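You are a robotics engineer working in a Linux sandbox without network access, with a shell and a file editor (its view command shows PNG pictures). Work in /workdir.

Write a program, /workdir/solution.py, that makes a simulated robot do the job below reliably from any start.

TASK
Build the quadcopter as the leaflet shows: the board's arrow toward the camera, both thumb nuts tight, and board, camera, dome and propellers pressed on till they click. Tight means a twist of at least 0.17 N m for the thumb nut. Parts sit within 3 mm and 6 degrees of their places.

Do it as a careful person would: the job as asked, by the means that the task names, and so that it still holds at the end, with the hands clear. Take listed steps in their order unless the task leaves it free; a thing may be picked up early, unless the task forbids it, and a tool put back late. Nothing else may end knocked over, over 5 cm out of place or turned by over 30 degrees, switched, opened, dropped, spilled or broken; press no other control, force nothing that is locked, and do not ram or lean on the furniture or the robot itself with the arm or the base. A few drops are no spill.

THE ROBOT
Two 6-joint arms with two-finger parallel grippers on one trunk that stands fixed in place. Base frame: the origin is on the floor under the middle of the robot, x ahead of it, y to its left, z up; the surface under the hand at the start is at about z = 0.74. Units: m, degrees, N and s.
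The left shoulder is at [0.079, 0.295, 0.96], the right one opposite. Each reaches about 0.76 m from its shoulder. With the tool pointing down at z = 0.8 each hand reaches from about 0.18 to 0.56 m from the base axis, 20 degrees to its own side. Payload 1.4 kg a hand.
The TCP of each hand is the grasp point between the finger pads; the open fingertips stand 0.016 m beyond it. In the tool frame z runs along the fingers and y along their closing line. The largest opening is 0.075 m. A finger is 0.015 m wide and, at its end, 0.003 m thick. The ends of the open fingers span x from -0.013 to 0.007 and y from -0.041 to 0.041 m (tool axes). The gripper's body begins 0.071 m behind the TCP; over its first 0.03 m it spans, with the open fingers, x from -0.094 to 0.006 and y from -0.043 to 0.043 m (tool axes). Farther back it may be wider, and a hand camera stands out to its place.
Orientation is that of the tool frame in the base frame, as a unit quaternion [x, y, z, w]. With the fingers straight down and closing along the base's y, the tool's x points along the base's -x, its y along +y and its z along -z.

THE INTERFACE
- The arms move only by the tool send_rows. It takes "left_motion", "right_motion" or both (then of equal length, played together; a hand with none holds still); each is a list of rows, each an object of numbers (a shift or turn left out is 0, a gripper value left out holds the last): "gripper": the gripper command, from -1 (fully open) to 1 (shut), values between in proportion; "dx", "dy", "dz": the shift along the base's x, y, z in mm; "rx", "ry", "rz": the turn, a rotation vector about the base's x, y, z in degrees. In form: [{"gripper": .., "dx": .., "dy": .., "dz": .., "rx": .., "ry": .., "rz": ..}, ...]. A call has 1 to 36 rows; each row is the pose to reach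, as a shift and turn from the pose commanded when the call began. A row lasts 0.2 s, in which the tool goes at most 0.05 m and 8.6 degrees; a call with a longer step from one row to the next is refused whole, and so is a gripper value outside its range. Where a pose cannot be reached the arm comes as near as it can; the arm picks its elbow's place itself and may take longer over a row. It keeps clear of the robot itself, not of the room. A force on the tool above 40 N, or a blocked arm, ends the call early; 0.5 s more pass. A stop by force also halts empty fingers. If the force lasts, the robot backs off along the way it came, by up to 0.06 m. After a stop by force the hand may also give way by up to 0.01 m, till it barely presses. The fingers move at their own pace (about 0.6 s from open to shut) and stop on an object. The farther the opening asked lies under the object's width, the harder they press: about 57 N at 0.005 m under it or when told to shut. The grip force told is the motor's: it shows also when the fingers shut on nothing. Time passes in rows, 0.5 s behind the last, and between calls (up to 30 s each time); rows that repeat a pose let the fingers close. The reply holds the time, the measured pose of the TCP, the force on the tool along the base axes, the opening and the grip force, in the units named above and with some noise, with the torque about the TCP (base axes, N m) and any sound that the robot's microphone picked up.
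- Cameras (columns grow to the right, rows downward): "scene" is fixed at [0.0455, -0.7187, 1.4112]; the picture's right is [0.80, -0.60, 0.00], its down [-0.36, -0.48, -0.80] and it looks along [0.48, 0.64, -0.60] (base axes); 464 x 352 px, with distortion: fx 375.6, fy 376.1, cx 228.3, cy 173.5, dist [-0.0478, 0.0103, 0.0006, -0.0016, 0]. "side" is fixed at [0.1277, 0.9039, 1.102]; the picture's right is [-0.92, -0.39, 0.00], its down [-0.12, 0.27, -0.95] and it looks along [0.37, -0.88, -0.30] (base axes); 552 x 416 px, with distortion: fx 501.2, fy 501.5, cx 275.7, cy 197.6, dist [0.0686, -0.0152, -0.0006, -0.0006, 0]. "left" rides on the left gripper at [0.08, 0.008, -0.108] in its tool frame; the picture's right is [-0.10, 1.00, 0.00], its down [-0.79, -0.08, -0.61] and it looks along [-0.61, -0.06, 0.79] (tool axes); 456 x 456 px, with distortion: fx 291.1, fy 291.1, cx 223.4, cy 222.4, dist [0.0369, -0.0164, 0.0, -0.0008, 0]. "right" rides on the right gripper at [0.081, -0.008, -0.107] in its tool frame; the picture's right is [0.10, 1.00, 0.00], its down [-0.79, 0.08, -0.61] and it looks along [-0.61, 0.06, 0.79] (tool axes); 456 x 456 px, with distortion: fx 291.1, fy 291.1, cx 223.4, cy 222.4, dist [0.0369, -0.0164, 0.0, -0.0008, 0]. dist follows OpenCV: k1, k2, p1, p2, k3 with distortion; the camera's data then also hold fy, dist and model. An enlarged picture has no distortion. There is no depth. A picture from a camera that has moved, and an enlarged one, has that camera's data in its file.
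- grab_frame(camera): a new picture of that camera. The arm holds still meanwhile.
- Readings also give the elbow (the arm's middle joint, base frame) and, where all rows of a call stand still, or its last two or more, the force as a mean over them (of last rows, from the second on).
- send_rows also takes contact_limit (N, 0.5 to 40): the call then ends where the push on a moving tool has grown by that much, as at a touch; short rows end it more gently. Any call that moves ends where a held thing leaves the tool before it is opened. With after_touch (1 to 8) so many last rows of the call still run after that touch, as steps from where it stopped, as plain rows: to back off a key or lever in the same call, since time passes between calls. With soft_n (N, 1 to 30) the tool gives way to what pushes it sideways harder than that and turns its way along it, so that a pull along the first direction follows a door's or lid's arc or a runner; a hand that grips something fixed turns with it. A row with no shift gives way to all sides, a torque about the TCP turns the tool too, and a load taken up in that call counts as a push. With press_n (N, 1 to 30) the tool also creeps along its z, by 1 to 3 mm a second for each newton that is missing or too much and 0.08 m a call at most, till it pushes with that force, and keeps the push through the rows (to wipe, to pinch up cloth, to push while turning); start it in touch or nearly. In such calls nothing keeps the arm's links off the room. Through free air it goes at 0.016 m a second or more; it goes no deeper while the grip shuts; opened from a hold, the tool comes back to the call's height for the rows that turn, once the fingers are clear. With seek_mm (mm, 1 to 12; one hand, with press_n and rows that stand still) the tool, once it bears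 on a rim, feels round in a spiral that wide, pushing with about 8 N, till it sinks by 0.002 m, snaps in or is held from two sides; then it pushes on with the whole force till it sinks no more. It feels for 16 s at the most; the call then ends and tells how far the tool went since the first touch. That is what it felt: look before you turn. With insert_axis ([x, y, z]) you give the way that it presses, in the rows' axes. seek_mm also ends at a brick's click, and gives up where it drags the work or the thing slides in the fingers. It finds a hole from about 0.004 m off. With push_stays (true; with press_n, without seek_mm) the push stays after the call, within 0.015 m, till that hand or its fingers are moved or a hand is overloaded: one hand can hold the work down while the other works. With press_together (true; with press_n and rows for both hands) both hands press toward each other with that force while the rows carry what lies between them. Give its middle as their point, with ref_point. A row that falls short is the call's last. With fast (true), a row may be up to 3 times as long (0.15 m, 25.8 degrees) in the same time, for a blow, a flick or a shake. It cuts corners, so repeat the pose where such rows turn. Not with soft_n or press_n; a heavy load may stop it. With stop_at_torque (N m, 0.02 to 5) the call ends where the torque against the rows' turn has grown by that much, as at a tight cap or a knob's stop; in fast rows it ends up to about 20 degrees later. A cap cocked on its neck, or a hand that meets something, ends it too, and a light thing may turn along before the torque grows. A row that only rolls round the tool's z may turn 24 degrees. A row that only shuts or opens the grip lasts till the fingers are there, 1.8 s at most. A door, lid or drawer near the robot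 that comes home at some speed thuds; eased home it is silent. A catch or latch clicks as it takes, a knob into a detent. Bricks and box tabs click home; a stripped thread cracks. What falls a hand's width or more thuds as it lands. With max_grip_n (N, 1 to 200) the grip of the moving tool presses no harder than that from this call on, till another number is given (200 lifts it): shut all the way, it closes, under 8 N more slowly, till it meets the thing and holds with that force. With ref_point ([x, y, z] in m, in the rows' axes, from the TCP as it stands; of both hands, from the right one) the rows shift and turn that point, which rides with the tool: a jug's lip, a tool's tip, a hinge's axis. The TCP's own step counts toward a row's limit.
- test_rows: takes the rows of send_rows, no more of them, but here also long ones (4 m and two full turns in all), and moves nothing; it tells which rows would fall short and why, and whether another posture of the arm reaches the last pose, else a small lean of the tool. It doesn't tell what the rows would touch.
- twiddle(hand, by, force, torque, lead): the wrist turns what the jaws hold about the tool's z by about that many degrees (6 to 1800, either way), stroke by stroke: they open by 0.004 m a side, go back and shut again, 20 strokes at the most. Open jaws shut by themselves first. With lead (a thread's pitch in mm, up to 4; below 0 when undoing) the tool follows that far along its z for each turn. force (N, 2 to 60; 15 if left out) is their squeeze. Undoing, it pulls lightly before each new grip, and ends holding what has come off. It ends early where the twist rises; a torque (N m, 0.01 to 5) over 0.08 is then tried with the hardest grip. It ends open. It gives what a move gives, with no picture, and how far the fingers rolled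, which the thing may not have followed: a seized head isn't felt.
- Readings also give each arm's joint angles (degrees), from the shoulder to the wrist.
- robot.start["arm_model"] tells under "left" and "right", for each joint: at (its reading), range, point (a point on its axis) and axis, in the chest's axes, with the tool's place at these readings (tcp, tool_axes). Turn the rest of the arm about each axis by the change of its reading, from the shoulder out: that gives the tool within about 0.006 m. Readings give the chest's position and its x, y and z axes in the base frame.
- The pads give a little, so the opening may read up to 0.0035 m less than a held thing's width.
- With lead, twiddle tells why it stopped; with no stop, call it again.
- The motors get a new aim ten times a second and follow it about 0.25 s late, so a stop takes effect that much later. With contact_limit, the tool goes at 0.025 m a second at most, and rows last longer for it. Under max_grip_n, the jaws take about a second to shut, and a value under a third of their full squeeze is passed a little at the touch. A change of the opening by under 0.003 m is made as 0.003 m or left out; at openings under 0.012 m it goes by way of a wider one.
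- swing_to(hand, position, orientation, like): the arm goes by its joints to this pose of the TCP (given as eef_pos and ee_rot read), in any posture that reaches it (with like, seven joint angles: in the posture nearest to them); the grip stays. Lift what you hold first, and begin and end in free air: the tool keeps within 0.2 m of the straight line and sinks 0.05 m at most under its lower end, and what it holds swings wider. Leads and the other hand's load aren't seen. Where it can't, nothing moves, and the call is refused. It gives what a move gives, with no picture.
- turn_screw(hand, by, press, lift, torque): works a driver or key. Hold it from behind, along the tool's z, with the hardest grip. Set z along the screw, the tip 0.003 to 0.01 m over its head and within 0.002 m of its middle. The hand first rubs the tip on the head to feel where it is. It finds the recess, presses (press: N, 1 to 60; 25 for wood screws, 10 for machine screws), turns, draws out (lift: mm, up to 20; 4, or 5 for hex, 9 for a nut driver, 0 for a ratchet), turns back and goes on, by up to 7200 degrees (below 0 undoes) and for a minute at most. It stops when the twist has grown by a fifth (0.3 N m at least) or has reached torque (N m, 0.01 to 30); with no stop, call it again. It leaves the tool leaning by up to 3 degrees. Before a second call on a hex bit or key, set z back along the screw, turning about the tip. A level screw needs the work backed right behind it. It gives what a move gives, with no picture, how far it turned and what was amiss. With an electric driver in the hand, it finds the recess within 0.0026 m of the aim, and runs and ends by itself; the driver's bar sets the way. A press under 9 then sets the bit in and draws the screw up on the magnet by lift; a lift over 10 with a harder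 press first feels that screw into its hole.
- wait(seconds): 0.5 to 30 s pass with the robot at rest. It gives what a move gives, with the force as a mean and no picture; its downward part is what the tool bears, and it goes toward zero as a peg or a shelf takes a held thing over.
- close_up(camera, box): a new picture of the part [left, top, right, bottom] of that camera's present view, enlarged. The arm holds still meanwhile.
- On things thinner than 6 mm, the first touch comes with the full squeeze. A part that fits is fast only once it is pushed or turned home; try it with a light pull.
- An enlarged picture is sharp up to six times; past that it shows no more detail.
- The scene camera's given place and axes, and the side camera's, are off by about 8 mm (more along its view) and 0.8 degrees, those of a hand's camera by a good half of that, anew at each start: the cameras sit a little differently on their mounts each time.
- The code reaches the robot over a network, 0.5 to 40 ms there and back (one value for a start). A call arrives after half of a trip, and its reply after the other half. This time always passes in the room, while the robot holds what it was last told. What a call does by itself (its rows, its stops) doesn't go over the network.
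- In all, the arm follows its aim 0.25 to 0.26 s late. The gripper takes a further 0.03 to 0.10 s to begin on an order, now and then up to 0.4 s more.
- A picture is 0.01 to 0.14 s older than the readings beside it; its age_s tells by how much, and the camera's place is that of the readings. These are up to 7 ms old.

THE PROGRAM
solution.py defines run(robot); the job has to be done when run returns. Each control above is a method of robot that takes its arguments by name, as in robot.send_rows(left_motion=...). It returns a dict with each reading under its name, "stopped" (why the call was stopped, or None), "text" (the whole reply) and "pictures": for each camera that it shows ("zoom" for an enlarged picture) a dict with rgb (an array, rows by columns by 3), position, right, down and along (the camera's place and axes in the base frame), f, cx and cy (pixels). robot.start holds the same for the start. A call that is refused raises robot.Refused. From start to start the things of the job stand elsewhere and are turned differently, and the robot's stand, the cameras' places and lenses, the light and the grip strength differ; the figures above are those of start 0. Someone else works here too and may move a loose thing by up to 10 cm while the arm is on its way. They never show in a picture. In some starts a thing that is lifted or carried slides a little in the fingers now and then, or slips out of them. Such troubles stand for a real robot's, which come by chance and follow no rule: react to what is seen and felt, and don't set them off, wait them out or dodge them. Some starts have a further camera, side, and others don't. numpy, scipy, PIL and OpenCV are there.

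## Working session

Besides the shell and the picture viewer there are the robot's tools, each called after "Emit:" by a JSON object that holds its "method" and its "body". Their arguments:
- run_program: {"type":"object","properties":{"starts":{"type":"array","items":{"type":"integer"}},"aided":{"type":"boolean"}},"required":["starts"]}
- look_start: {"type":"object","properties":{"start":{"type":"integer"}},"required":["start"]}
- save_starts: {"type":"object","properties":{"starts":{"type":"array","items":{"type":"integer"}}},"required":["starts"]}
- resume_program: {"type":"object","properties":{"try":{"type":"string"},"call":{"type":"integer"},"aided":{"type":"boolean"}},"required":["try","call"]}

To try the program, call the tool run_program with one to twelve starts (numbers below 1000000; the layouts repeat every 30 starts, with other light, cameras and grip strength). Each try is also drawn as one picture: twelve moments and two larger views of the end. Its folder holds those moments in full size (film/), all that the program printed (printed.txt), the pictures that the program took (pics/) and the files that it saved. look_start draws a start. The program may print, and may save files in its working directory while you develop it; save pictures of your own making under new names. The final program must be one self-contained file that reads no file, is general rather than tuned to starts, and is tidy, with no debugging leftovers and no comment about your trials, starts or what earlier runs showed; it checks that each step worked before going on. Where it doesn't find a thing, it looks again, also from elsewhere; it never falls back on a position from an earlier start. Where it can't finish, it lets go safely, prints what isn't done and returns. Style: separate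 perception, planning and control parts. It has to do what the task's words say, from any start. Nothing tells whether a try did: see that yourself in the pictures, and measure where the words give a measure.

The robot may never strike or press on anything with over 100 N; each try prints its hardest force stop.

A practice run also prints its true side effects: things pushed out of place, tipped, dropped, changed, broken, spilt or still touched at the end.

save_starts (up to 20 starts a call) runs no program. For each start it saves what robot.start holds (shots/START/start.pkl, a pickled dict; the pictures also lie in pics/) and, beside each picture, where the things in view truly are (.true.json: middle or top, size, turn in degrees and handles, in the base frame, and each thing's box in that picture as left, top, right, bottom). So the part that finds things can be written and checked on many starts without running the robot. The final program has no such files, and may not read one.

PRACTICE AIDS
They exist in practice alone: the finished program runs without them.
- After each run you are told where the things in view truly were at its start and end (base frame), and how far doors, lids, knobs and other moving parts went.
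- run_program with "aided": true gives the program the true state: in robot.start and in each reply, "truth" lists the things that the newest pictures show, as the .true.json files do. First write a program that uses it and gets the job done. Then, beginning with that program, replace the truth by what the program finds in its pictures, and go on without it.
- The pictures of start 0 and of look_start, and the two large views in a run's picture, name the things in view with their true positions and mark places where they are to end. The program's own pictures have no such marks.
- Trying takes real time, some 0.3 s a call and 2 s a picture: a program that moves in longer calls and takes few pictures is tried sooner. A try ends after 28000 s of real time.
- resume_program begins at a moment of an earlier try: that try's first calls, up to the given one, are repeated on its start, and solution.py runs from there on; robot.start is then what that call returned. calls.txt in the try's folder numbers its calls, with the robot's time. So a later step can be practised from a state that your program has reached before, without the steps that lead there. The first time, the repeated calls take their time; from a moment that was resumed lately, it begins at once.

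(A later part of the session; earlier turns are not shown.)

```bash
cd /workdir && sed -n 330,600p src/h_plan.py; cat src/f_belief.py
```

```text
    def direct(self, part, goals, steepest, watched=None):
        """The best move of a part to any of some poses, with the tool tilted by no more than steepest; or None.

        A part that is to be watched on the way should lie neither beyond the hand's camera nor behind the fingers.
        """
        room, best = self.room(part), None
        grips, hands = self._takes(room, part)
        for hand, takes in hands.items():
            usable = np.nonzero(np.isfinite(takes) & (steepness(grips.tools) <= steepest))[0]
            usable = usable[np.argsort(takes[usable])[:60]]
            for goal in goals if len(usable) else ():
                tools = goal @ grips.tools[usable]
                costs = takes[usable] + room.costs(hand, tools, grips.widths[usable] + 2 * LEAVE_GAP)
                if watched:
                    ahead = np.sum((watched.T[:3, 3] - tools[:, :3, 3]) * tools[:, :3, 0], axis=1)
                    costs += np.maximum(np.where(ahead > 0, 150, 30) * (np.abs(ahead) - 0.07), 0)
                k = usable[np.argmin(costs)]
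                if costs.min() < (best.cost if best else np.inf):
                    best = Move(costs.min(), hand, part, grips.tools[k], grips.widths[k], goal)
        return best

    def can_take(self, move):
        """Whether the hand of a move can still come down on its part."""
        room, opening = self.room(move.part, under_way=True), move.width + 2 * TAKE_GAP - 2 * MM
        return np.isfinite(room.costs(move.hand, (move.part.T @ move.tool)[None], opening)[0])

    def can_leave(self, move, goal):
        """Suits a move to how its part now lies in the fingers, and tells whether there is room at the goal."""
        room = self.room(move.part)
        held = self._takes(room, move.part, None if move.seat else goal)[0]
        costs = held.costs + room.costs(move.hand, goal @ held.tools, held.widths + 2 * LEAVE_GAP - 2 * MM)
        if not np.isfinite(costs).any():
            return False
        move.tool = held.tools[np.argmin(costs)]
        return not self.blockers(move.part, goal)

    def blockers(self, part, goal):
        """The loose parts that lie where a part is to go."""
        needed = Relief.of_table([(part.model, goal)]).grown(4 * MM)
        return [other for other in self.in_zone(needed) if other is not part]

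    def under_holder(self, move):
        """The loose parts that are in the way of the other hand when it holds the hub down for a move."""
        holder = next(hand for hand in self.scene.hands if hand is not move.hand)
        cloud = gripper_cloud((self.scene.hub.T @ holding_down(holder))[None], 0)
        return [part for part in self.scene.those('loose') if part.kind not in ('hub', 'camera')
                and Relief.of_table([(part.model, part.T)]).grown(10 * MM).clearance(cloud)[0] < 6 * MM]

    def steadying(self, hand, spot):
        """The best grip of a mounted motor that leaves room for the other hand to turn above a spot; or None."""
        grips, moves = self.grips['arm'], []
        openings = grips.widths + 2 * TAKE_GAP
        for arm in self.scene.those('mounted', 'arm'):
            clouds = gripper_cloud(arm.T @ grips.tools, openings)
            apart = np.linalg.norm(clouds[..., :2] - spot[:2], axis=2) + np.maximum(TABLE + 0.1 - clouds[..., 2], 0)
            costs = grips.costs / 2 + self.room(arm).costs(hand, arm.T @ grips.tools, openings)
            costs += np.where(apart.min(axis=1) > 0.115, 150 * np.maximum(0.14 - apart.min(axis=1), 0), np.inf)
            k = np.argmin(costs)
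            moves.append(Move(costs[k], hand, arm, grips.tools[k], grips.widths[k], arm.T))
        return min((move for move in moves if np.isfinite(move.cost)), key=lambda move: move.cost, default=None)

    def centring(self, arm):
        """The best grip that shuts across a mounted arm: on its guard's ring, or else on its motor; or None."""
        part = next((guard for guard in self.scene.those('mounted', 'guard') if guard.parent is arm), arm)
        grips, room = self.grips[part.kind], self.room(part)
        grips = grips.only((np.abs(grips.tools[:, 1, 1]) > 0.99) & (grips.widths > 0.025))
        moves = [Move(cost, hand, part, tool, width, part.T) for hand in self.scene.hands for cost, tool, width
                 in zip(grips.costs + room.costs(hand, part.T @ grips.tools, grips.widths + 2 * TAKE_GAP),
                        grips.tools, grips.widths) if np.isfinite(cost)]
        return min(moves, key=lambda move: move.cost, default=None)

    def pushing(self, part):
        """The best way to set the shut fingertips on top of a part; or None."""
        top = (0, 0, part.model.corners[:, 2].max())
        tools = np.array([aimed(top, heading) @ place(-PINCH[0], 0, -16 * MM) for heading in ANY])
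        room = self.room(part)
        moves = [Move(cost, hand, part, tool, 0, part.T) for hand in self.scene.hands
                 for cost, tool in zip(room.costs(hand, part.T @ tools, 0), tools) if np.isfinite(cost)]
        return min(moves, key=lambda move: move.cost, default=None)

    def onward(self, hand, seats):
        """Where to go with a part that is still held after a setback: on to its place if it can, else aside."""
        part, hub, move = hand.held, self.scene.hub, None
        hand.balks += 1
        if hub.state != 'unseen' and hand.balks < 3:
            move = (self.direct(hub, [self.site], 50) if part is hub else
                    self._seating([(seat, part) for seat in seats if str(seat) == str(part) and not seat.part], 26))
        return move or self.aside(part)

    def clear(self, parts, lane=None):
        """A move that sets one of some parts aside, and not into a lane; or None."""
        return next(filter(None, (self.aside(part, lane=lane) for part in parts)), None)

    def rake(self, part):
        """The best stroke of the shut fingertips that draws a part to where it can be gripped; or None."""
        room, grips, moves = self.room(part), self.grips[part.kind], []
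        anyhow = {hand: grips.costs for hand in self.scene.hands}
        for hand in self.scene.hands:
            toward, best = unit((hand.linkage.foot - part.middle) * (1, 1, 0)), {}
            found = [hook for hook in hooks(part, toward) if hand.gauge.margin(hook[0]) > 0]
            costs = room.costs(hand, np.array([tool for tool, _, _ in found]), 0) if found else []
            for (tool, spot, own_cost), cost in zip(found, costs):
                key = tuple(np.rint(spot[:2] / 0.01))
                cost += own_cost + self._shunned(hand, part, inv(part.T) @ tool)
                if cost < best.get(key, (np.inf,))[0]:
                    best[key] = cost, tool, spot
            for cost, tool, spot in best.values():
                for count, T in zip(range(1, 10), slide(part, spot, 0.01 * toward)):
                    stroke, corners = (0.01 * count + 0.007) * toward, apply(T, part.model.corners)
                    if (room.margins[1].under(corners).max() > TABLE or abs(yaw_of(inv(part.T) @ T)) > 40
                            or np.isinf(room.costs(hand, pose(None, stroke) @ tool, 0)[0])):
                        break
                    taking = self._cheapest(room, T @ grips.tools, grips.widths + 2 * TAKE_GAP, anyhow)[0]
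                    moves.append(Move(cost + 0.1 * count + taking, hand, part, inv(part.T) @ tool, 0, T, stroke))
        return min((move for move in moves if np.isfinite(move.cost)), key=lambda move: move.cost, default=None)

    def uncover(self, part):
        """A move toward getting at a part that can't be gripped: it clears the way to it, or rakes it nearer."""
        offset = min((hand.linkage.foot - part.middle for hand in self.scene.hands), key=length)
        extent = (-110, 130, -110, 110) if part.fallen else (-50, 190, -65, 65)
        lane = Relief.of_table([(Model([box(*extent, 0, 90, 'grey')]),
                                 place(*part.middle[:2], TABLE, math.degrees(math.atan2(offset[1], offset[0]))))])
        others = sorted((other for other in self.in_zone(lane) if other is not part),
                        key=lambda other: length(other.middle - part.middle))
        tools = raised(part.T @ self.grips[part.kind].tools, 0.07)
        if part.fallen:
            return self.clear(others, lane)
        if max(hand.gauge.margin(tools).max() for hand in self.scene.hands) > 3:
            return self.clear(others, lane) or self.rake(part)
        return self.rake(part) or self.clear(others, lane)

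    def site_move(self):
        """The next move toward having the hub on its site."""
        hub = self.scene.hub
        return (self.clear(self.in_zone(self.zone(self.site, 95))) or self.direct(hub, [self.site], 24)
                or self.direct(hub, [self.site], 48) or self.clear(self.in_zone(self.zone(self.site)))
                or self.aside(hub, [self.site], 48) or self.uncover(hub))

    def next_move(self, seats):
        """The best move that fills one of the seats, or else one that prepares for it; None if there is neither."""
        hub, site = self.scene.hub, self.site if self.site is not None else self.choose_site()
        move = self.clear([part for part in self.scene.parts if part.askew and part is not hub])
        if move:
            return move
        off_site = length(hub.T[:2, 3] - site[:2, 3]) > 0.015 or abs(wrap(yaw_of(inv(site) @ hub.T))) > 8
        if not self.scene.those('mounted', 'arm') and (off_site or self.overhang(hub.T, 6) > self.overhang(site, 12)):
            return self.site_move()
        self.site = hub.T
        pairs = [(seat, part) for seat in seats for part in self.scene.those('loose', seat.kind, seat.colour)]
        in_the_way = self.in_zone(self.zone(self.scene.hub.T))
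        if seats[0].kind not in ('camera', 'board'):
            far = self.cut_off()
            move = (self.clear([part for part in in_the_way if part.kind != seats[0].kind] + far)
                    or next(filter(None, map(self.uncover, far)), None))
            if move:
                return move
        for steepest in (16, 24):
            move = self._seating(pairs, steepest)
            if move:
                return move.part.kind == 'camera' and self.clear(self.under_holder(move)) or move
            for part in in_the_way + [part for _, part in pairs]:
                goals = [T for seat, same in pairs if same is part for T in seat.poses()[:4]]
                move = self.aside(part, goals, steepest)
                if move:
                    return move
        return next(filter(None, (self.uncover(part) for part in dict.fromkeys(part for _, part in pairs))), None)

    def _seating(self, pairs, steepest):
        """The best move of a part straight into a seat, among some pairs of a seat and a part; or None."""
        moves = []
        for seat, part in pairs:
            move = None if self.blockers(part, seat.T) else self.direct(part, seat.poses(), steepest, seat.parent)
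            if move:
                move.seat = seat
                moves.append(move)
        return min(moves, key=lambda move: move.cost, default=None)

    def zone(self, site, radius=None):
        """A relief of the room that the quadcopter needs at a site; with a radius, of that for the hub alone."""
        solids = [prism(circle(0, 0, radius or 105), 0, 90, 'grey')]
        if radius is None:
            solids += [prism(circle(REACH, 0, 72), 0, 90, 'grey').turned(yaw) for yaw in ARM_COLOURS]
        return Relief.of_table([(Model(solids), site)])

    def in_zone(self, zone):
        return [part for part in self.scene.those('loose') if part.kind != 'hub'
                and zone.under(apply(part.T, part.model.corners)).max() > TABLE]

    def overhang(self, site, radius):
        """The share of some circles (mm) round the motors that is not over the bare table with the hub at a site."""
        rims = [(x * MM, y * MM, 0) for motor in circle(0, 0, REACH, 4, 45) for x, y in circle(*motor, radius, 12)]
        return np.mean(self.unknown.under(apply(site, rims)) > TABLE)

    def choose_site(self):
        """A place for the hub, near the robot with its mast away from it, for which little must be cleared.

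        The arms rest on the pods under their motors, so these have to stand on the table.
        """
        def cost(site):
            return (len(self.in_zone(self.zone(site))) + len(self.in_zone(self.zone(site, 95))) + 20 * abs(site[1, 3])
                    + (site[0, 3] / 0.355) ** 10 + 300 * self.overhang(site, 14) + 10 * self.overhang(site, 25))

        self.site = min((place(x, y, TABLE, -90) for x in np.arange(0.355, 0.43, 0.01)
                         for y in (-0.04, -0.02, 0, 0.02, 0.04)), key=cost)
        return self.site

    def aside(self, part, goals=(), steepest=0, lane=None):
        """The best move of a part to a free place off the site, from which it can then go on to one of the goals.

        A fallen part is stood up there if that can be done, and else laid on a side from which it can be done next.
        """
        room, grips, hands = self.room(part), self.grips[part.kind], self.scene.hands
        onward = {hand: grips.costs for hand in hands}
        if len(goals) and not part.fallen:
            costs = np.where(steepness(grips.tools) <= steepest, grips.costs, np.inf)
            onward = {hand: costs + np.min([room.costs(hand, goal @ grips.tools, grips.widths + 2 * LEAVE_GAP)
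                                            for goal in goals], axis=0) for hand in hands}
        move = self._lay(room, part, part.lies[0], lane, grips, onward)
        for lie in part.lies[1:-1] if part.fallen or part.state == 'held' else ():
            if move is None:
                grips = Grips.of_loose(part, fallen_holds(part.kind), lie).slanted(part.lies[0])
                move = self._lay(room, part, lie, lane, grips, {hand: grips.costs for hand in hands})
        return move

    def _places(self, room, part, lie, lane):
        """The poses in which a part may lie free of other things, the best first, and their costs."""
        taken = (room.relief.heights > TABLE) | (self.zone(self.site).heights > TABLE)
        taken |= cv2.resize(self.unknown.heights, taken.shape[::-1], interpolation=cv2.INTER_NEAREST) > TABLE
        if lane is not None:
            taken |= lane.heights > TABLE
        space = copy.copy(room.relief)
        space.heights = cv2.distanceTransform((~taken).astype(np.uint8), cv2.DIST_L2, 3) * space.cell
        yaws = range(0, 360, 30 if part.period or part.fallen or part.state == 'held' else 360)
        points = itertools.product(np.arange(0.23, 0.6, 0.02), np.arange(-0.54, 0.55, 0.02))
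        spots = np.reshape([place(x, y, TABLE, yaw) for x, y in points if space.under(np.array([x, y])) > 0.02
                            for yaw in yaws], (-1, 4, 4))
        covered = footprint(part, lie) @ spots[:, :2, :2].transpose(0, 2, 1) + spots[:, None, :2, 3]
        gaps = space.under(covered).min(axis=1)
        costs = 60 * np.maximum(0.035 - gaps, 0) + 2 * np.linalg.norm(spots[:, :2, 3] - part.T[:2, 3], axis=1)
        for failure in self.failures:
            costs += 4 * (np.linalg.norm(spots[:, :2, 3] - failure.goal[:2, 3], axis=1) < 0.03)
        order = np.array([k for k in np.argsort(costs) if gaps[k] > 0.008], int)
        return spots[order] @ lie, costs[order]

    def _lay(self, room, part, lie, lane, grips, onward):
        """The best move of a part to a free place, given the grips for taking it again and their later costs."""
        later = room if part.kind == 'hub' else self.room(part, more=[(FINISHED, self.site)])
        (held, takes), (spots, crowding) = self._takes(room, part, lie), self._places(room, part, lie, lane)
        reached, best = np.zeros(len(spots), bool), None
        for hand, costs in takes.items():
            for k in [k for k in np.argsort(costs)[:24] if np.isfinite(costs[k])]:
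                reached |= hand.gauge.margin(spots @ held.tools[k]) > 5
        for index in np.nonzero(reached)[0][:400] if len(grips.picks) else ():
            cost, hand, k = self._cheapest(room, spots[index] @ held.tools, held.widths + 2 * LEAVE_GAP, takes)
            cost += crowding[index]
            if cost < (best.cost if best else np.inf):
                cost += self._cheapest(later, spots[index] @ grips.picks, grips.widths + 2 * TAKE_GAP, onward)[0]
                if cost < (best.cost if best else np.inf):
                    best = Move(cost, hand, part, held.picks[k], held.widths[k], spots[index])
        return best

    @staticmethod
    def _cheapest(room, tools, openings, other_costs):
        """The least cost of some tool poses, given what each costs elsewhere, with its hand and its index."""
        options = []
        for hand, before in other_costs.items():
            ks = np.argsort(np.where(hand.gauge.margin(tools) > 0, before, np.inf))[:8]
            total = before[ks] + room.costs(hand, tools[ks], openings[ks])
            options.append((total.min(), hand, ks[np.argmin(total)]))
        return min(options, key=lambda option: option[0])
# ======================================================================================
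# Perception: what is believed about the parts and the arms
# ======================================================================================

SOLIDS = {'hub': hub_solids, 'camera': camera_solids, 'board': board_solids, 'arm': arm_solids, 'plate': plate_solids,
          'nut': nut_solids, 'guard': guard_solids, 'prop': prop_solids, 'battery': battery_solids, 'dome': dome_solids}
KIT = [('hub', 'grey', 1), ('plate', 'black', 1), ('battery', 'teal', 1), ('arm', 'red', 2), ('arm', 'white', 2),
       ('guard', 'yellow', 4), ('prop', 'blue', 2), ('prop', 'orange', 2), ('board', 'green', 1), ('camera', 'red', 1),
       ('nut', 'purple', 2), ('dome', 'white', 1)]
# The turn after which a part looks the same again; 0 for round ones.
PERIODS = {'plate': 180, 'battery': 180, 'prop': 180, 'nut': 0, 'dome': 0}


def lies_of(model, period):
    """The ways in which a model may lie at z = 0: upright, on a side that does not leave it too high, upside down."""
    sides = {0: [rx(90)], 180: [rx(90), ry(90)]}.get(period, [rx(90), rx(-90), ry(90), ry(-90)])
    turns = [np.eye(3), *[R for R in sides if np.ptp(model.corners @ R[2]) < 0.045], rx(180)]
    return [pose(R, (0, 0, -(model.corners @ R[2]).min())) for R in turns]


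class Part:
    """A piece of the kit. It is 'unseen', 'loose' on the table, 'held' by a hand, or 'mounted' on another part."""

    def __init__(self, kind, colour):
        self.kind, self.colour, self.period = kind, colour, PERIODS.get(kind, 360)
        self.model = Model(SOLIDS[kind](colour))
        self.lies = lies_of(self.model, self.period)
        self.state, self.parent, self.local, self.sought = 'unseen', None, None, False

    def __str__(self):
        return f'{self.colour} {self.kind}'

    @property
    def T(self):
        return self.local if self.parent is None else self.parent.T @ self.local

    @property
    def middle(self):
        return apply(self.T, (self.model.corners.min(axis=0) + self.model.corners.max(axis=0)) / 2)

    @property
    def root(self):
        return self.parent.root if isinstance(self.parent, Part) else self

    @property
    def askew(self):
        """Whether it is loose, but does not stand upright on the table."""
        return self.state == 'loose' and (tilt_of(self.local) > 1 or self.local[2, 3] > TABLE + 1 * MM)

    @property
    def fallen(self):
        return self.state == 'loose' and tilt_of(self.local) > 20

    def lie_at(self, T):
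        """Notes where it lies loose; if that is nearly upright on the table, it is taken to be so exactly."""
        upright = tilt_of(T) < 5 and T[2, 3] < TABLE + 5 * MM
        self.state, self.parent, self.local = 'loose', None, place(*T[:2, 3], TABLE, yaw_of(T)) if upright else T

    def rides_on(self, other):
        return self.parent is other or (isinstance(self.parent, Part) and self.parent.rides_on(other))


class Belief:
    """A Kalman filter over both arms' errors and over each part's shift and turn on what carries it.

    A part that lies askew has more freedom than that, and is simply taken to be where it was last seen.
    """

    def __init__(self, hands, parts):
        sizes = [len(Gauge.DOUBT)] * len(hands) + [3] * len(parts)
        ends = np.cumsum(sizes)
        self.span = {thing: np.arange(end - size, end) for thing, size, end in zip([*hands, *parts], sizes, ends)}
        self.P = np.diag(np.r_[np.tile(Gauge.DOUBT, len(hands)), np.zeros(3 * len(parts))] ** 2)
        self.last = {hand: hand.angles for hand in hands}

    def forget(self, part, shift_mm, turn_deg):
        """Drops what is known of a part's place, but for the given doubt."""
        self.P[self.span[part], :] = self.P[:, self.span[part]] = 0
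        self.doubt(part, shift_mm, turn_deg)

    def doubt(self, part, shift_mm, turn_deg):
        span = self.span[part]
        self.P[span, span] += np.array([shift_mm * MM, shift_mm * MM, turn_deg * DEG]) ** 2

    def note_move(self, hand):
        """Lets the passing part of an arm's error fade as its joints move."""
        travel = length(hand.angles - self.last[hand])
        if travel > 0.05:
            kept, play = 0.85 * math.exp(-travel / 20), self.span[hand][Gauge.PLAY]
            hand.gauge.error[Gauge.PLAY] *= kept
            self.P[play, :] *= kept
            self.P[:, play] *= kept
            self.P[play, play] += (1 - kept ** 2) * Gauge.DOUBT[Gauge.PLAY] ** 2
            self.P[self.span[hand], self.span[hand]] += (0.01 * Gauge.DOUBT) ** 2 * min(1.0, travel / 30)
            self.last[hand] = hand.angles

    def _slopes(self, hand, part):
        """A part's pose in a hand's camera, and its twist there for each entry of the state."""
        tool, arm = hand.gauge.truly(hand.angles)
        T, slopes, link = part.T, np.zeros((6, len(self.P))), part
        slopes[:, self.span[hand]] = -adjoint(inv(T) @ tool) @ arm
        while link is not None:
            slopes[:, self.span[link]] = adjoint(inv(T) @ link.T @ pose(link.local[:3, :3].T))[:, [0, 1, 5]]
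            link = link.parent
        return inv(tool @ hand.mount) @ T, slopes

    def expect(self, hand, part):
        """Where a hand's camera should see a part, and the covariance of that."""
        T, slopes = self._slopes(hand, part)
        return T, slopes @ self.P @ slopes.T + (spread(2, 3) if part.askew else spread(0.3, 0.3))

    def _weigh(self, hand, part, fit):
        T, slopes = self._slopes(hand, part)
        covariance = np.linalg.inv(fit.information + np.linalg.inv(spread(100, 60)))
        miss = twist_of(inv(T) @ fit.T) + covariance @ fit.pull
        noise = 4 * covariance + spread(0.25, (0.4, 0.4, 0.3 if part.period else 180))
        return miss, slopes, slopes @ self.P @ slopes.T + noise + spread(2, 3) * part.askew

    def surprise(self, hand, part, fit):
        """The squared Mahalanobis distance of a fit from what was expected."""
        miss, _, total = self._weigh(hand, part, fit)
        return float(miss @ np.linalg.solve(total, miss))

    def update(self, hand, part, fit):
        if part.askew:
            part.lie_at(hand.T @ hand.mount @ fit.T)
            self.forget(part, 2, 3)
            return
        miss, slopes, total = self._weigh(hand, part, fit)
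        total = total * max(1.0, miss @ np.linalg.solve(total, miss) / 12)
        gain = np.linalg.solve(total, slopes @ self.P).T
        step, shrink = gain @ miss, gain @ slopes @ self.P
        self.P -= (shrink + shrink.T) / 2
        for thing, span in self.span.items():
            if not isinstance(thing, Part):
                thing.gauge.error += step[span]
            elif thing.state in ('loose', 'mounted'):
                dx, dy, yaw = step[span]
                thing.local = pose(turn([0, 0, yaw]) @ thing.local[:3, :3], thing.local[:3, 3] + (dx, dy, 0))
```

```bash
cd /workdir && cat dev/hooks.py dev/res.sh dev/mk.sh dev/full.sh dev/dev_end.py dev/swiv.py dev/ed.py; cat dev/xl.py | head -60
```

```text
import pickle, os, sys, time, traceback
U=np.array([MM]*3+[DEG]*3)
np.set_printoptions(linewidth=250,suppress=True,precision=2)
class Enough(Exception): pass
class DEV: stop=1e9; calls=0; t=0.0; f=None; n=0; show=True
def fmt(x):
    if isinstance(x,(float,np.floating)): return f'{x:.2f}'
    if isinstance(x,tuple): return '('+' '.join(fmt(y) for y in x)+')'
    if isinstance(x,dict) and 'text' in x:
        extra=[l for l in x['text'].split('\n') if not any(l.startswith(k+':') for k in x if k not in('stopped',))]
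        return f"stopped={x.get('stopped')} "+' | '.join(extra)[:700]+' '+' '.join(f"{k}={v}" for k,v in x.items() if k not in('text','pictures','stopped','t') and not k.startswith(('left_','right_','chest')))
    return str(x)
def log(*a):
    if DEV.f is None: DEV.f=open('log.txt','a',buffering=1)
    if a[0]=='Q': a=a[:5]+tuple(' '.join(f'{v:.3f}' for v in x) for x in a[5:])
    if a[0]=='rows': r=a[4]; h=a[1]; a=a+('F',r[h+'_force'],'M',r[h+'_torque'],'w',r[h+'_width'])
    DEV.f.write(f'{DEV.calls} {DEV.t:.0f}s '+' '.join(fmt(x) for x in a)+'\n')
def show(scene,hand,view,tag,extra=()):
    if not DEV.show: return
    im=np.clip(view.rgb*np.array([190,185,170]),0,255).astype(np.uint8)[:,:,::-1].copy()
    items=scene._around(hand,view)+list(extra)
    for k,(m,T) in enumerate(items):
        o=Outline(view,m,T,[x for j,x in enumerate(items) if j!=k],spacing=4)
        for q,s in zip(view.pixels(apply(T,o.points)).round().astype(int),o.signed): im[q[1],q[0]]=(0,255,0) if s else (255,0,255)
    cv2.putText(im,f'{DEV.calls} {tag}',(4,448),0,.5,(0,255,255))
    cv2.imwrite(f'o{DEV.calls:04d}_{tag}.jpg',im,[1,92,cv2.IMWRITE_JPEG_SAMPLING_FACTOR,cv2.IMWRITE_JPEG_SAMPLING_FACTOR_444])
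TRUTH={}
def note_truth(r):
    t=r.get('truth')
    if t and any(x['name']=='quadcopter hub' for x in t) and sum(x['name']=='motor arm' for x in t)==4: TRUTH['all']=t; TRUTH['call']=DEV.calls
def truth_asides():
    if not TRUTH: return ''
    t=TRUTH['all']; h=next(x for x in t if x['name']=='quadcopter hub'); out=[]
    for k in (45,135,225,315):
        a=math.radians(h['yaw']+k); u=np.array([math.cos(a),math.sin(a)]); n=np.array([-u[1],u[0]]); c=np.array(h['centre'][:2]); s=''
        for name,r in (('motor arm',.085),('kit propeller',.118),('rotor guard',.13)):
            for x in t:
                d=np.array(x['centre'][:2])-c
                if x['name']==name and length(d-r*u)<.012: s+=f" {name.split()[1][0]}{d@n*1000:+.1f}"+(f"({(x['yaw']-h['yaw']-k+180)%360-180:+.0f})" if r<.1 else '')
        out.append(s)
    return f"TRUTH@{TRUTH['call']} hub {h['yaw']}"+' |'.join(out)
class Spy:
    def __init__(s,r): s._r=r; s.start=r.start; s.Refused=r.Refused
    def __getattr__(s,k):
        f=getattr(s._r,k)
        def g(**kw):
            DEV.calls+=1; r=f(**kw); DEV.t=r.get('t',DEV.t); note_truth(r); return r
        return g
class Pk(pickle.Pickler):
    def persistent_id(s,o):
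        if isinstance(o,Spy): return 'robot'
        if isinstance(o,type) and globals().get(o.__name__) is o and o.__module__==Spy.__module__: return 'C'+o.__name__
def snap(b,name):
    for h in b.hands:
        h.zoom=None
        if h.view is not None: h.view._smooth,h.view._fields={},{}
    with open(f'snap_{name}.pkl','wb') as f: Pk(f,2).dump((b,DEV.calls))
    log('SNAP',name)
def unsnap(path,robot):
    class Up(pickle.Unpickler):
        def persistent_load(s,p): return robot if p=='robot' else globals()[p[1:]]
    b,DEV.calls=Up(open(path,'rb')).load(); b.troubles=(Setback,robot.Refused if robot else Setback); return b
def checkpoint(b,shaken=False):
    if b.planner and not shaken:
        t=b.troubles; b.troubles=None; snap(b,str(DEV.calls)); b.troubles=t
        if DEV.calls>DEV.stop: raise Enough
#!/bin/bash
# res.sh TRY CALL [max setbacks] [calls more] -> solution.py that resumes from a snapshot
cat > /tmp/xr.py <<PY
def run(robot):
    global MOST_SETBACKS
    MOST_SETBACKS=${3:-3}
    b=fresh(unsnap('/workdir/runs/$1/snap_$2.pkl',Spy(robot)))
    DEV.stop=DEV.calls+${4:-100000}
    with contextlib.suppress(Enough): b.build()
    b.finish()
PY
/workdir/dev/mk.sh dev/hooks.py dev/xl.py /tmp/xr.py
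#!/bin/bash
# usage: mk.sh tail.py ...  -> solution.py
cd /workdir; python3 - "$@" <<'PY'
import sys,glob
parts=[open(f).read().strip('\n') for f in sorted(glob.glob('src/*.py'))+sys.argv[1:]]
open('solution.py','w').write('\n\n\n'.join(parts)+'\n')
compile(open('solution.py').read(),'s','exec')
PY
#!/bin/bash
cat > /tmp/xf.py <<PY
def run(robot):
    global MOST_SETBACKS
    MOST_SETBACKS=${1:-8}
    b=Builder(Spy(robot))
    try: b.build()
    finally: b.finish()
PY
/workdir/dev/mk.sh dev/hooks.py dev/xl.py /tmp/xf.py
import numpy as np,sys
# hub x y yaw | 4 arms x y yaw | 4 guards x y yaw | 4 props x y   (mm)
D={
229:([370,-39,-94],[[308,-96,-136],[314,25,132],[433,18,43],[427,-101,-47]],[[458,-134,-47],[466,48,43],[284,58,132],[276,-127,-136]],[[284,-119],[292,49],[457,40],[450,-125]]),
230:([367,-26,-91],[[306,-85,-134],[309,37,132],[428,33,45],[426,-86,-44]],[[458,-117,-44],[275,-117,-135],[459,65,45],[280,70,131]],[[284,-109],[288,61],[451,57],[450,-109]]),
231:([348,-1,-94],[[284,-55,-140],[293,64,131],[412,56,43],[405,-64,-47]],[[435,-97,-47],[445,86,42],[264,97,132],[249,-83,-141]],[[259,-76],[272,88],[436,78],[427,-88]]),
232:([372,-27,-97],[[305,-80,-141],[319,39,130],[438,26,40],[425,-93,-50]],[[454,-127,-50],[290,73,130],[472,55,40],[271,-108,-141]],[[280,-100],[298,64],[463,47],[446,-118]]),
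234:([356,41,-97],[[291,-12,-140],[304,108,127],[422,95,40],[410,-24,-49]],[[439,-58,-49],[456,124,39],[277,144,126],[257,-41,-140]],[[266,-33],[284,134],[447,116],[432,-49]]),
235:([369,-1,-91],[[308,-60,-136],[311,60,133],[429,59,46],[429,-61,-43]],[[461,-91,-43],[461,90,45],[280,93,134],[275,-90,-136]],[[284,-82],[288,84],[452,82],[453,-83]]),
236:([373,-39,-96],[[307,-92,-142],[321,28,127],[439,15,41],[427,-104,-49]],[[456,-138,-49],[294,63,127],[473,44,40],[273,-120,-141]],[[282,-112],[301,54],[464,36],[449,-129]]),
237:([362,10,-96],[[298,-45,-138],[309,76,128],[428,64,41],[417,-55,-48]],[[447,-88,-48],[462,93,40],[281,110,129],[264,-74,-139]],[[273,-67],[289,102],[452,85],[439,-79]]),
238:([364,-58,-96],[[298,-112,-140],[309,7,131],[428,-3,42],[419,-123,-48]],[[264,-140,-141],[280,40,131],[462,27,41],[448,-156,-48]],[[273,-133],[287,31],[452,19],[441,-147]]),
239:([362,1,-93],[[299,-57,-137],[305,64,132],[424,58,44],[419,-62,-46]],[[451,-93,-44],[456,89,43],[266,-87,-137],[275,96,133]],[[275,-79],[283,88],[447,81],[442,-85]]),
247:([365,-27,-95],[[300,-82,-140],[310,37,131],[429,28,42],[420,-92,-48]],[[450,-125,-48],[462,58,42],[265,-111,-140],[281,72,131]],[[275,-103],[289,62],[454,50],[442,-116]]),
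256:([369,46,-94],[[313,109,133],[306,-10,-138],[433,102,43],[426,-17,-47]],[[456,-50,-47],[466,133,42],[283,142,133],[272,-40,-138]],[[282,-32],[291,133],[457,125],[448,-41]])}
u=lambda a:np.array([np.cos(np.radians(a)),np.sin(np.radians(a))])
for s,(h,A,G,P) in D.items():
    out=[]
    for k in (45,135,225,315):
        y=h[2]+k; n=np.array([-u(y)[1],u(y)[0]]); near=lambda L:min(L,key=lambda p:np.hypot(*(np.array(p[:2])-h[:2]-100*u(y))))
        a,g,p=near(A),near(G),near(P); t=lambda q:(np.array(q[:2])-h[:2])@n
        ga=np.array(g[:2])-a[:2]; na=np.array([-u(a[2])[1],u(a[2])[0]])
        out.append(f'{(a[2]-y+180)%360-180:+d}° a{t(a):+.1f} p{t(p):+.1f} g{t(g):+.1f} (g/a{ga@na:+.1f})')
    print(s,' | '.join(out))
"""swiv.py RUN FIRST LAST: swivel of each arm on the hub in every picture of a try"""
exec(open('/workdir/dev/lib.py').read())
run,first,last=sys.argv[1],int(sys.argv[2]),int(sys.argv[3])
pm=picmap(run); DEV.f=open('/dev/null','w')
d=glob.glob(f'/workdir/runs/{run}')[0]
cs=sorted(int(f.split('_')[-1][:-4]) for f in glob.glob(d+'/snap_*.pkl'))
ev={int(l.split()[0]):' '.join(l.split()[2:6]) for l in open(d+'/log.txt') if l.split()[2] in('MOVE','HOLDER','gripped','SETBACK')}
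PIV=place(-69*MM); C=adjoint(PIV)@spread((.2,.2,.1),(.1,.1,3))@adjoint(PIV).T
cur=None
for c in range(first,last):
    if c in ev: print(c,ev[c])
    if c not in pm: continue
    s=max(x for x in cs if x<c)
    if s!=cur: b=load(run,s); cur=s; sc=b.scene; hub=sc.hub
    p=pic(pm[c])
    if p['f']>300: continue
    hand=b.hands[0] if pm[c].endswith('left.json') else b.hands[1]
    hand.read=camera_pose(p)@inv(hand.told_mount); hand.held=None; hand.opening=.036
    for h in b.hands:
        if h is not hand: h.read=place(0,h.side*.8,1.2)@pose(DOWN) if False else h.read
    view=hand.view=View(p,hand.white); sc.belief.note_move(hand); sc.belief.doubt(hub,2,2)
    if not sc._follow(hand,view,hub): continue
    seats=[s_ for s_ in b.steps[2] if s_.part]
    for _ in range(2):
        T,cov=sc.belief.expect(hand,hub)
        whole=refine([view],sc.whole(hub),T,cov,sc._around(hand,view,[hub],True),(5,3)); T=whole.T
        gr=sc._around(hand,view,[hub],True); items=[(q.model,T@inv(hub.T)@q.T,q) for q in sc.parts if q.rides_on(hub)]
        core=refine([view],hub.model,T,spread((.5,.5,.1),(.1,.1,2)),gr+[(m,t) for m,t,q in items],(4,3))
        out=[]
        for st in seats:
            a=st.part; oth=gr+[(hub.model,core.T)]+[(m,t) for m,t,q in items if q is not a and not q.rides_on(a)]
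            f=refine([view],sc.whole(a),T@a.local,C,oth,(6,4,3),core.T@st.local)
            o=twist_of(inv(core.T@st.local)@f.T)/U
            ok=f.count>25 and f.score>.6
            if ok: a.local=inv(T)@f.T; a.local=place(*a.local[:2,3],0,yaw_of(a.local))
            out.append(f'{o[1]:+5.1f}' if ok else '    .')
    print(f'  {c} {hand.name:5} hub {yaw_of(hand.T@hand.mount@core.T):6.1f} ({core.count:.0f} {core.score:.2f})  motors aside',*out)
def sub(path, a, b):
    path=path if path[0]=='/' else '/workdir/src/'+path; s=open(path).read()
    assert s.count(a)==1, (path,s.count(a),a)
    open(path,'w').write(s.replace(a,b))
def cut(path, a, b, new):
    """replace from the start of a up to (not including) b"""
    path=path if path[0]=='/' else '/workdir/src/'+path; s=open(path).read()
    assert s.count(a)==1, (path,s.count(a),a)
    i=s.index(a); j=s.index(b,i+1) if b else len(s)
    open(path,'w').write(s[:i]+new+s[j:])
def fresh(b):
    for p in b.scene.parts: p.model=Model(SOLIDS[p.kind](p.colour)); p.lies=lies_of(p.model,p.period)
    b.planner.grips={p.kind:Grips.of_loose(p,upright_holds(p.kind),np.eye(4)) for p in {p.kind:p for p in b.scene.parts}.values()}
    if not hasattr(b,'steps'): b.steps=leaflet(b.scene.hub)
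    for st in b.steps:
        for s in st: s.entry,s.rest=np.array(FITS[s.kind])*MM
    for h in b.hands:
        for k,v in dict(clicked=False,pressing=False,balks=0,width=None,zoom=None,swaying=False).items():
            if not hasattr(h,k): setattr(h,k,v)
    for p in b.scene.parts:
        if not hasattr(p,'sought'): p.sought=False
    if not isinstance(getattr(b.scene,'hints',None),dict): b.scene.hints={str(p):[] for p in b.scene.parts}
    if not hasattr(b.planner,'failures'): b.planner.failures=[]
    if not hasattr(b.scene,'bare'): b.scene.bare=b.planner.unknown.heights<TABLE
    if not hasattr(b,'running'): b.running={h:[0.08] for h in b.hands}
    if not hasattr(b,'checks'): b.checks=collections.Counter()
    return b
def side(robot,p,w=.16,cam='side'):
    pic=robot.start['pictures'].get(cam) or robot.grab_frame(camera=cam)['pictures'][cam]
    robot.start['pictures'][cam]=pic
    q=apply(inv(camera_pose(pic)),p); u=q[:2]/q[2]*pic['f']+(pic['cx'],pic['cy']); r=w/2*pic['f']/q[2]
    z=robot.close_up(camera=cam,box=[int(u[0]-r),int(u[1]-r*.7),int(u[0]+r),int(u[1]+r*.7)])['pictures']['zoom']
    cv2.imwrite(f's{DEV.calls:04d}.jpg',z['rgb'][:,:,::-1])
def remap(b,d):
    """dev: rebuild the table map of an old snapshot from its survey pictures"""
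    import glob,json
    fs=sorted(glob.glob(d+'/pics/*.json'))[:120]; js=[json.load(open(f)) for f in fs]; out=[]
    for hand,angles,vote in b.scene.glimpses[:40]:
        c=[(np.abs(hand.linkage.solve(camera_pose(p)@inv(hand.told_mount))-angles).max(),f,p) for f,p in zip(fs,js) if f.endswith(hand.name+'.json')]
        e,f,p=min(c,key=lambda x:x[0])
        if e<.3: out.append((hand,angles,colour_masks(View(dict(p,rgb=cv2.imread(f[:-4]+'png')[:,:,::-1]),hand.white))['plain']))
    b.scene.glimpses=out; b.scene.map_table(); site=b.planner.site; b.planner=Planner(b.scene); b.planner.site=site
```

```bash
cd /workdir && cat dev/lib.py && cat src/a_geom.py | sed -n 1,110p && python3 dev/dev_end.py
```

```text
import sys,os,json,pickle,time,glob
sys.path.insert(0,'/workdir/dev')
for f in sorted(glob.glob('/workdir/src/*.py')): exec(compile(open(f).read(),f,'exec'))
from tile import tile
np.set_printoptions(linewidth=220,suppress=True,precision=2)
U=np.array([MM]*3+[DEG]*3)
def overlay(view,items,scale=2,flip=True):
    im=np.clip(view.rgb*np.array([190,185,170]),0,255).astype(np.uint8)[:,:,::-1]
    im=cv2.resize(im,None,fx=scale,fy=scale,interpolation=cv2.INTER_CUBIC)
    for k,(m,T) in enumerate(items):
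        o=Outline(view,m,T,[x for j,x in enumerate(items) if j!=k],spacing=5/scale)
        for q,s in zip(view.pixels(apply(T,o.points)),o.signed):
            x,y=((q+.5)*scale-.5).round().astype(int); im[y:y+1+(scale>1.4),x:x+1+(scale>1.4)]=(0,255,0) if s else (255,0,255)
    return im[::-1,::-1].copy() if flip else im
exec(open('/workdir/dev/hooks.py').read())
DEV.f=sys.stdout; DEV.show=False
def topview(b,extra=()):
    sc=b.scene; s=900; im=np.full((int(.76*s),int(1.4*s),3),60,np.uint8)
    px=lambda p:np.c_[(.7-p[...,1])*s,(.86-p[...,0])*s].round().astype(np.int32)
    if b.planner is not None:
        for q in px(GRID[b.planner.unknown.heights<TABLE]): cv2.rectangle(im,tuple(q-2),tuple(q+2),(170,170,170),-1)
    items=[(p.model,p.T) for p in sc.parts if p.state!='unseen']+list(extra); hs=[]
    for m,T in items:
        for h,f in zip(m.hulls(apply(T,m.corners)),m.features): hs.append((h[:,2].max(),px(h),np.clip(np.linalg.solve(TO_FEATURE,f)[::-1]*235,0,255)))
    for z,q,c in sorted(hs,key=lambda x:x[0]): cv2.fillConvexPoly(im,cv2.convexHull(q),tuple(map(float,c)))
    return im
exec(open('/workdir/dev/xl.py').read())
def load(run,call=None):
    d=glob.glob(f'/workdir/runs/{run}')[0]
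    cs=sorted(int(f.split('_')[-1][:-4]) for f in glob.glob(d+'/snap_*.pkl'))
    c=cs[0] if call is None else max(x for x in cs if x<=call)
    return fresh(unsnap(f'{d}/snap_{c}.pkl',None))
def picmap(run):
    """call number -> picture dict"""
    d=glob.glob(f'/workdir/runs/{run}')[0]
    cs=[int(l.split()[0]) for l in open(d+'/calls.txt') if l.split()[-1] in('grab_frame','close_up')]
    fs=sorted((f for f in glob.glob(d+'/pics/*.json') if not os.path.basename(f).startswith('000') and 'true' not in f),key=lambda f:int(os.path.basename(f).split('_')[0]))
    if len(cs)!=len(fs): print('count differs',len(cs),len(fs))
    return dict(zip(cs,fs))
def pic(f): return dict(json.load(open(f)),rgb=cv2.imread(f[:-4]+'png')[:,:,::-1].copy())
"""Builds the kit quadcopter as its leaflet shows.

Perception: every part has a solid model whose edges are fitted to the hand cameras' pictures.
Planning:   chooses where to build, which hand and grip to use, and where to set things aside.
Control:    closes the loop on the readings and on the fitted poses, and checks every step.
"""
import collections
import contextlib
import copy
import functools
import itertools
import math

import cv2
import numpy as np
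from scipy.spatial.transform import Rotation

# ======================================================================================
# Geometry
# ======================================================================================

MM = 1e-3
DEG = math.pi / 180


def pose(rotation=None, position=(0, 0, 0)):
    T = np.eye(4)
    if rotation is not None:
        T[:3, :3] = rotation
    T[:3, 3] = position
    return T


def inv(T):
    return pose(T[:3, :3].T, -T[:3, :3].T @ T[:3, 3])


def apply(T, points):
    return np.asarray(points, float) @ T[:3, :3].T + T[:3, 3]


def turn(vector):
    return cv2.Rodrigues(np.asarray(vector, float))[0]


def turn_of(R):
    return Rotation.from_matrix(R).as_rotvec()


def rx(degrees):
    return turn([degrees * DEG, 0, 0])


def ry(degrees):
    return turn([0, degrees * DEG, 0])


def rz(degrees):
    return turn([0, 0, degrees * DEG])


def place(x=0.0, y=0.0, z=0.0, yaw=0.0):
    return pose(rz(yaw), (x, y, z))


def yaw_of(T):
    return math.degrees(math.atan2(T[1, 0] - T[0, 1], T[0, 0] + T[1, 1]))


def tilt_of(T):
    return math.degrees(math.acos(np.clip(T[2, 2], -1, 1)))


def wrap(degrees, period=360.0):
    return (degrees + period / 2) % period - period / 2


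def twist(step):
    """The pose that a shift and a rotation vector make."""
    return pose(turn(step[3:]), step[:3])


def twist_of(T):
    return np.r_[T[:3, 3], turn_of(T[:3, :3])]


def skew(v):
    return np.array([[0, -v[2], v[1]], [v[2], 0, -v[0]], [-v[1], v[0], 0]])


def adjoint(T):
    """Carries a small twist from the frame T into the frame that T is given in."""
    R = T[:3, :3]
    return np.block([[R, skew(T[:3, 3]) @ R], [np.zeros((3, 3)), R]])


def spread(shift_mm, turn_deg):
    """Covariance of a twist from its standard deviations (one for all axes, or three)."""
    return np.diag(np.r_[np.ones(3) * shift_mm * MM, np.ones(3) * turn_deg * DEG] ** 2)


def unit(v):
    v = np.asarray(v, float)
    return v / (np.linalg.norm(v, axis=-1, keepdims=True) + 1e-12)


def length(v):
    return float(np.linalg.norm(v))


229 +2° a+2.3 p+4.0 g+4.1 (g/a+0.2) | +2° a+1.7 p+2.5 g+2.7 (g/a-0.6) | +1° a+0.3 p+1.1 g+1.3 (g/a+0.2) | +3° a+2.3 p+4.0 g+4.7 (g/a+0.1)
230 +2° a+0.8 p+2.0 g+2.2 (g/a-0.1) | +1° a+0.1 p+1.4 g+1.6 (g/a+0.7) | -2° a-2.0 p-3.6 g-4.1 (g/a-0.5) | +2° a+0.1 p+2.0 g+1.6 (g/a-0.1)
231 +2° a+1.7 p+2.5 g+2.7 (g/a-0.6) | +2° a+1.0 p+1.9 g+2.0 (g/a-0.6) | +0° a-1.1 p-1.0 g-0.9 (g/a+0.2) | -1° a-1.2 p-1.8 g-3.1 (g/a-1.0)
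232 +2° a+1.1 p+2.3 g+3.1 (g/a+0.4) | +2° a+1.1 p+2.3 g+3.1 (g/a+0.4) | +2° a+1.1 p+2.3 g+3.1 (g/a+0.4) | +1° a+0.5 p+0.9 g+1.6 (g/a+0.4)
234 +3° a+2.5 p+4.5 g+4.5 (g/a-0.4) | +2° a+1.9 p+3.1 g+3.8 (g/a+0.4) | -1° a-0.3 p-0.5 g-1.2 (g/a-0.1) | +2° a+1.7 p+2.9 g+3.7 (g/a+0.4)
235 +3° a+1.5 p+3.5 g+3.7 (g/a-0.1) | +2° a+1.5 p+2.0 g+1.6 (g/a-1.5) | -1° a-0.7 p-0.8 g-1.3 (g/a+0.2) | +0° a+0.1 p-0.8 g-1.3 (g/a-1.3)
236 +2° a+1.1 p+2.4 g+2.2 (g/a-0.4) | +2° a+0.4 p+1.0 g+1.6 (g/a-0.4) | -2° a-1.8 p-2.6 g-2.8 (g/a+0.5) | -1° a-0.3 p-0.5 g+0.0 (g/a+1.1)
237 +3° a+1.8 p+3.8 g+4.4 (g/a+0.2) | +2° a+0.4 p+1.6 g+1.6 (g/a-0.4) | -1° a-0.3 p-1.2 g+0.0 (g/a+1.1) | +3° a+2.5 p+3.8 g+3.6 (g/a-1.2)
238 +3° a+1.8 p+3.8 g+3.6 (g/a-0.5) | +3° a+2.5 p+4.5 g+4.4 (g/a-0.5) | +2° a+1.8 p+3.8 g+3.6 (g/a+0.2) | +1° a+0.4 p+1.0 g+0.8 (g/a-0.4)
239 +2° a+0.2 p+1.9 g+3.2 (g/a+1.5) | +2° a+0.9 p+2.6 g+2.5 (g/a+0.1) | +0° a+0.2 p+0.5 g+1.1 (g/a+0.9) | +1° a+0.9 p+1.2 g+1.2 (g/a-0.6)
247 +2° a+0.4 p+1.8 g+2.1 (g/a+0.2) | +2° a+1.0 p+1.8 g+2.8 (g/a+0.2) | +1° a+1.0 p+1.0 g+0.7 (g/a-1.1) | +0° a+0.4 p+0.4 g+0.1 (g/a-0.3)
256 +2° a+1.7 p+2.5 g+2.7 (g/a-0.6) | +2° a+0.3 p+1.9 g+2.0 (g/a+0.2) | +2° a+0.9 p+1.8 g+1.9 (g/a-0.6) | +1° a+0.9 p+1.8 g+1.3 (g/a-0.5)
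```

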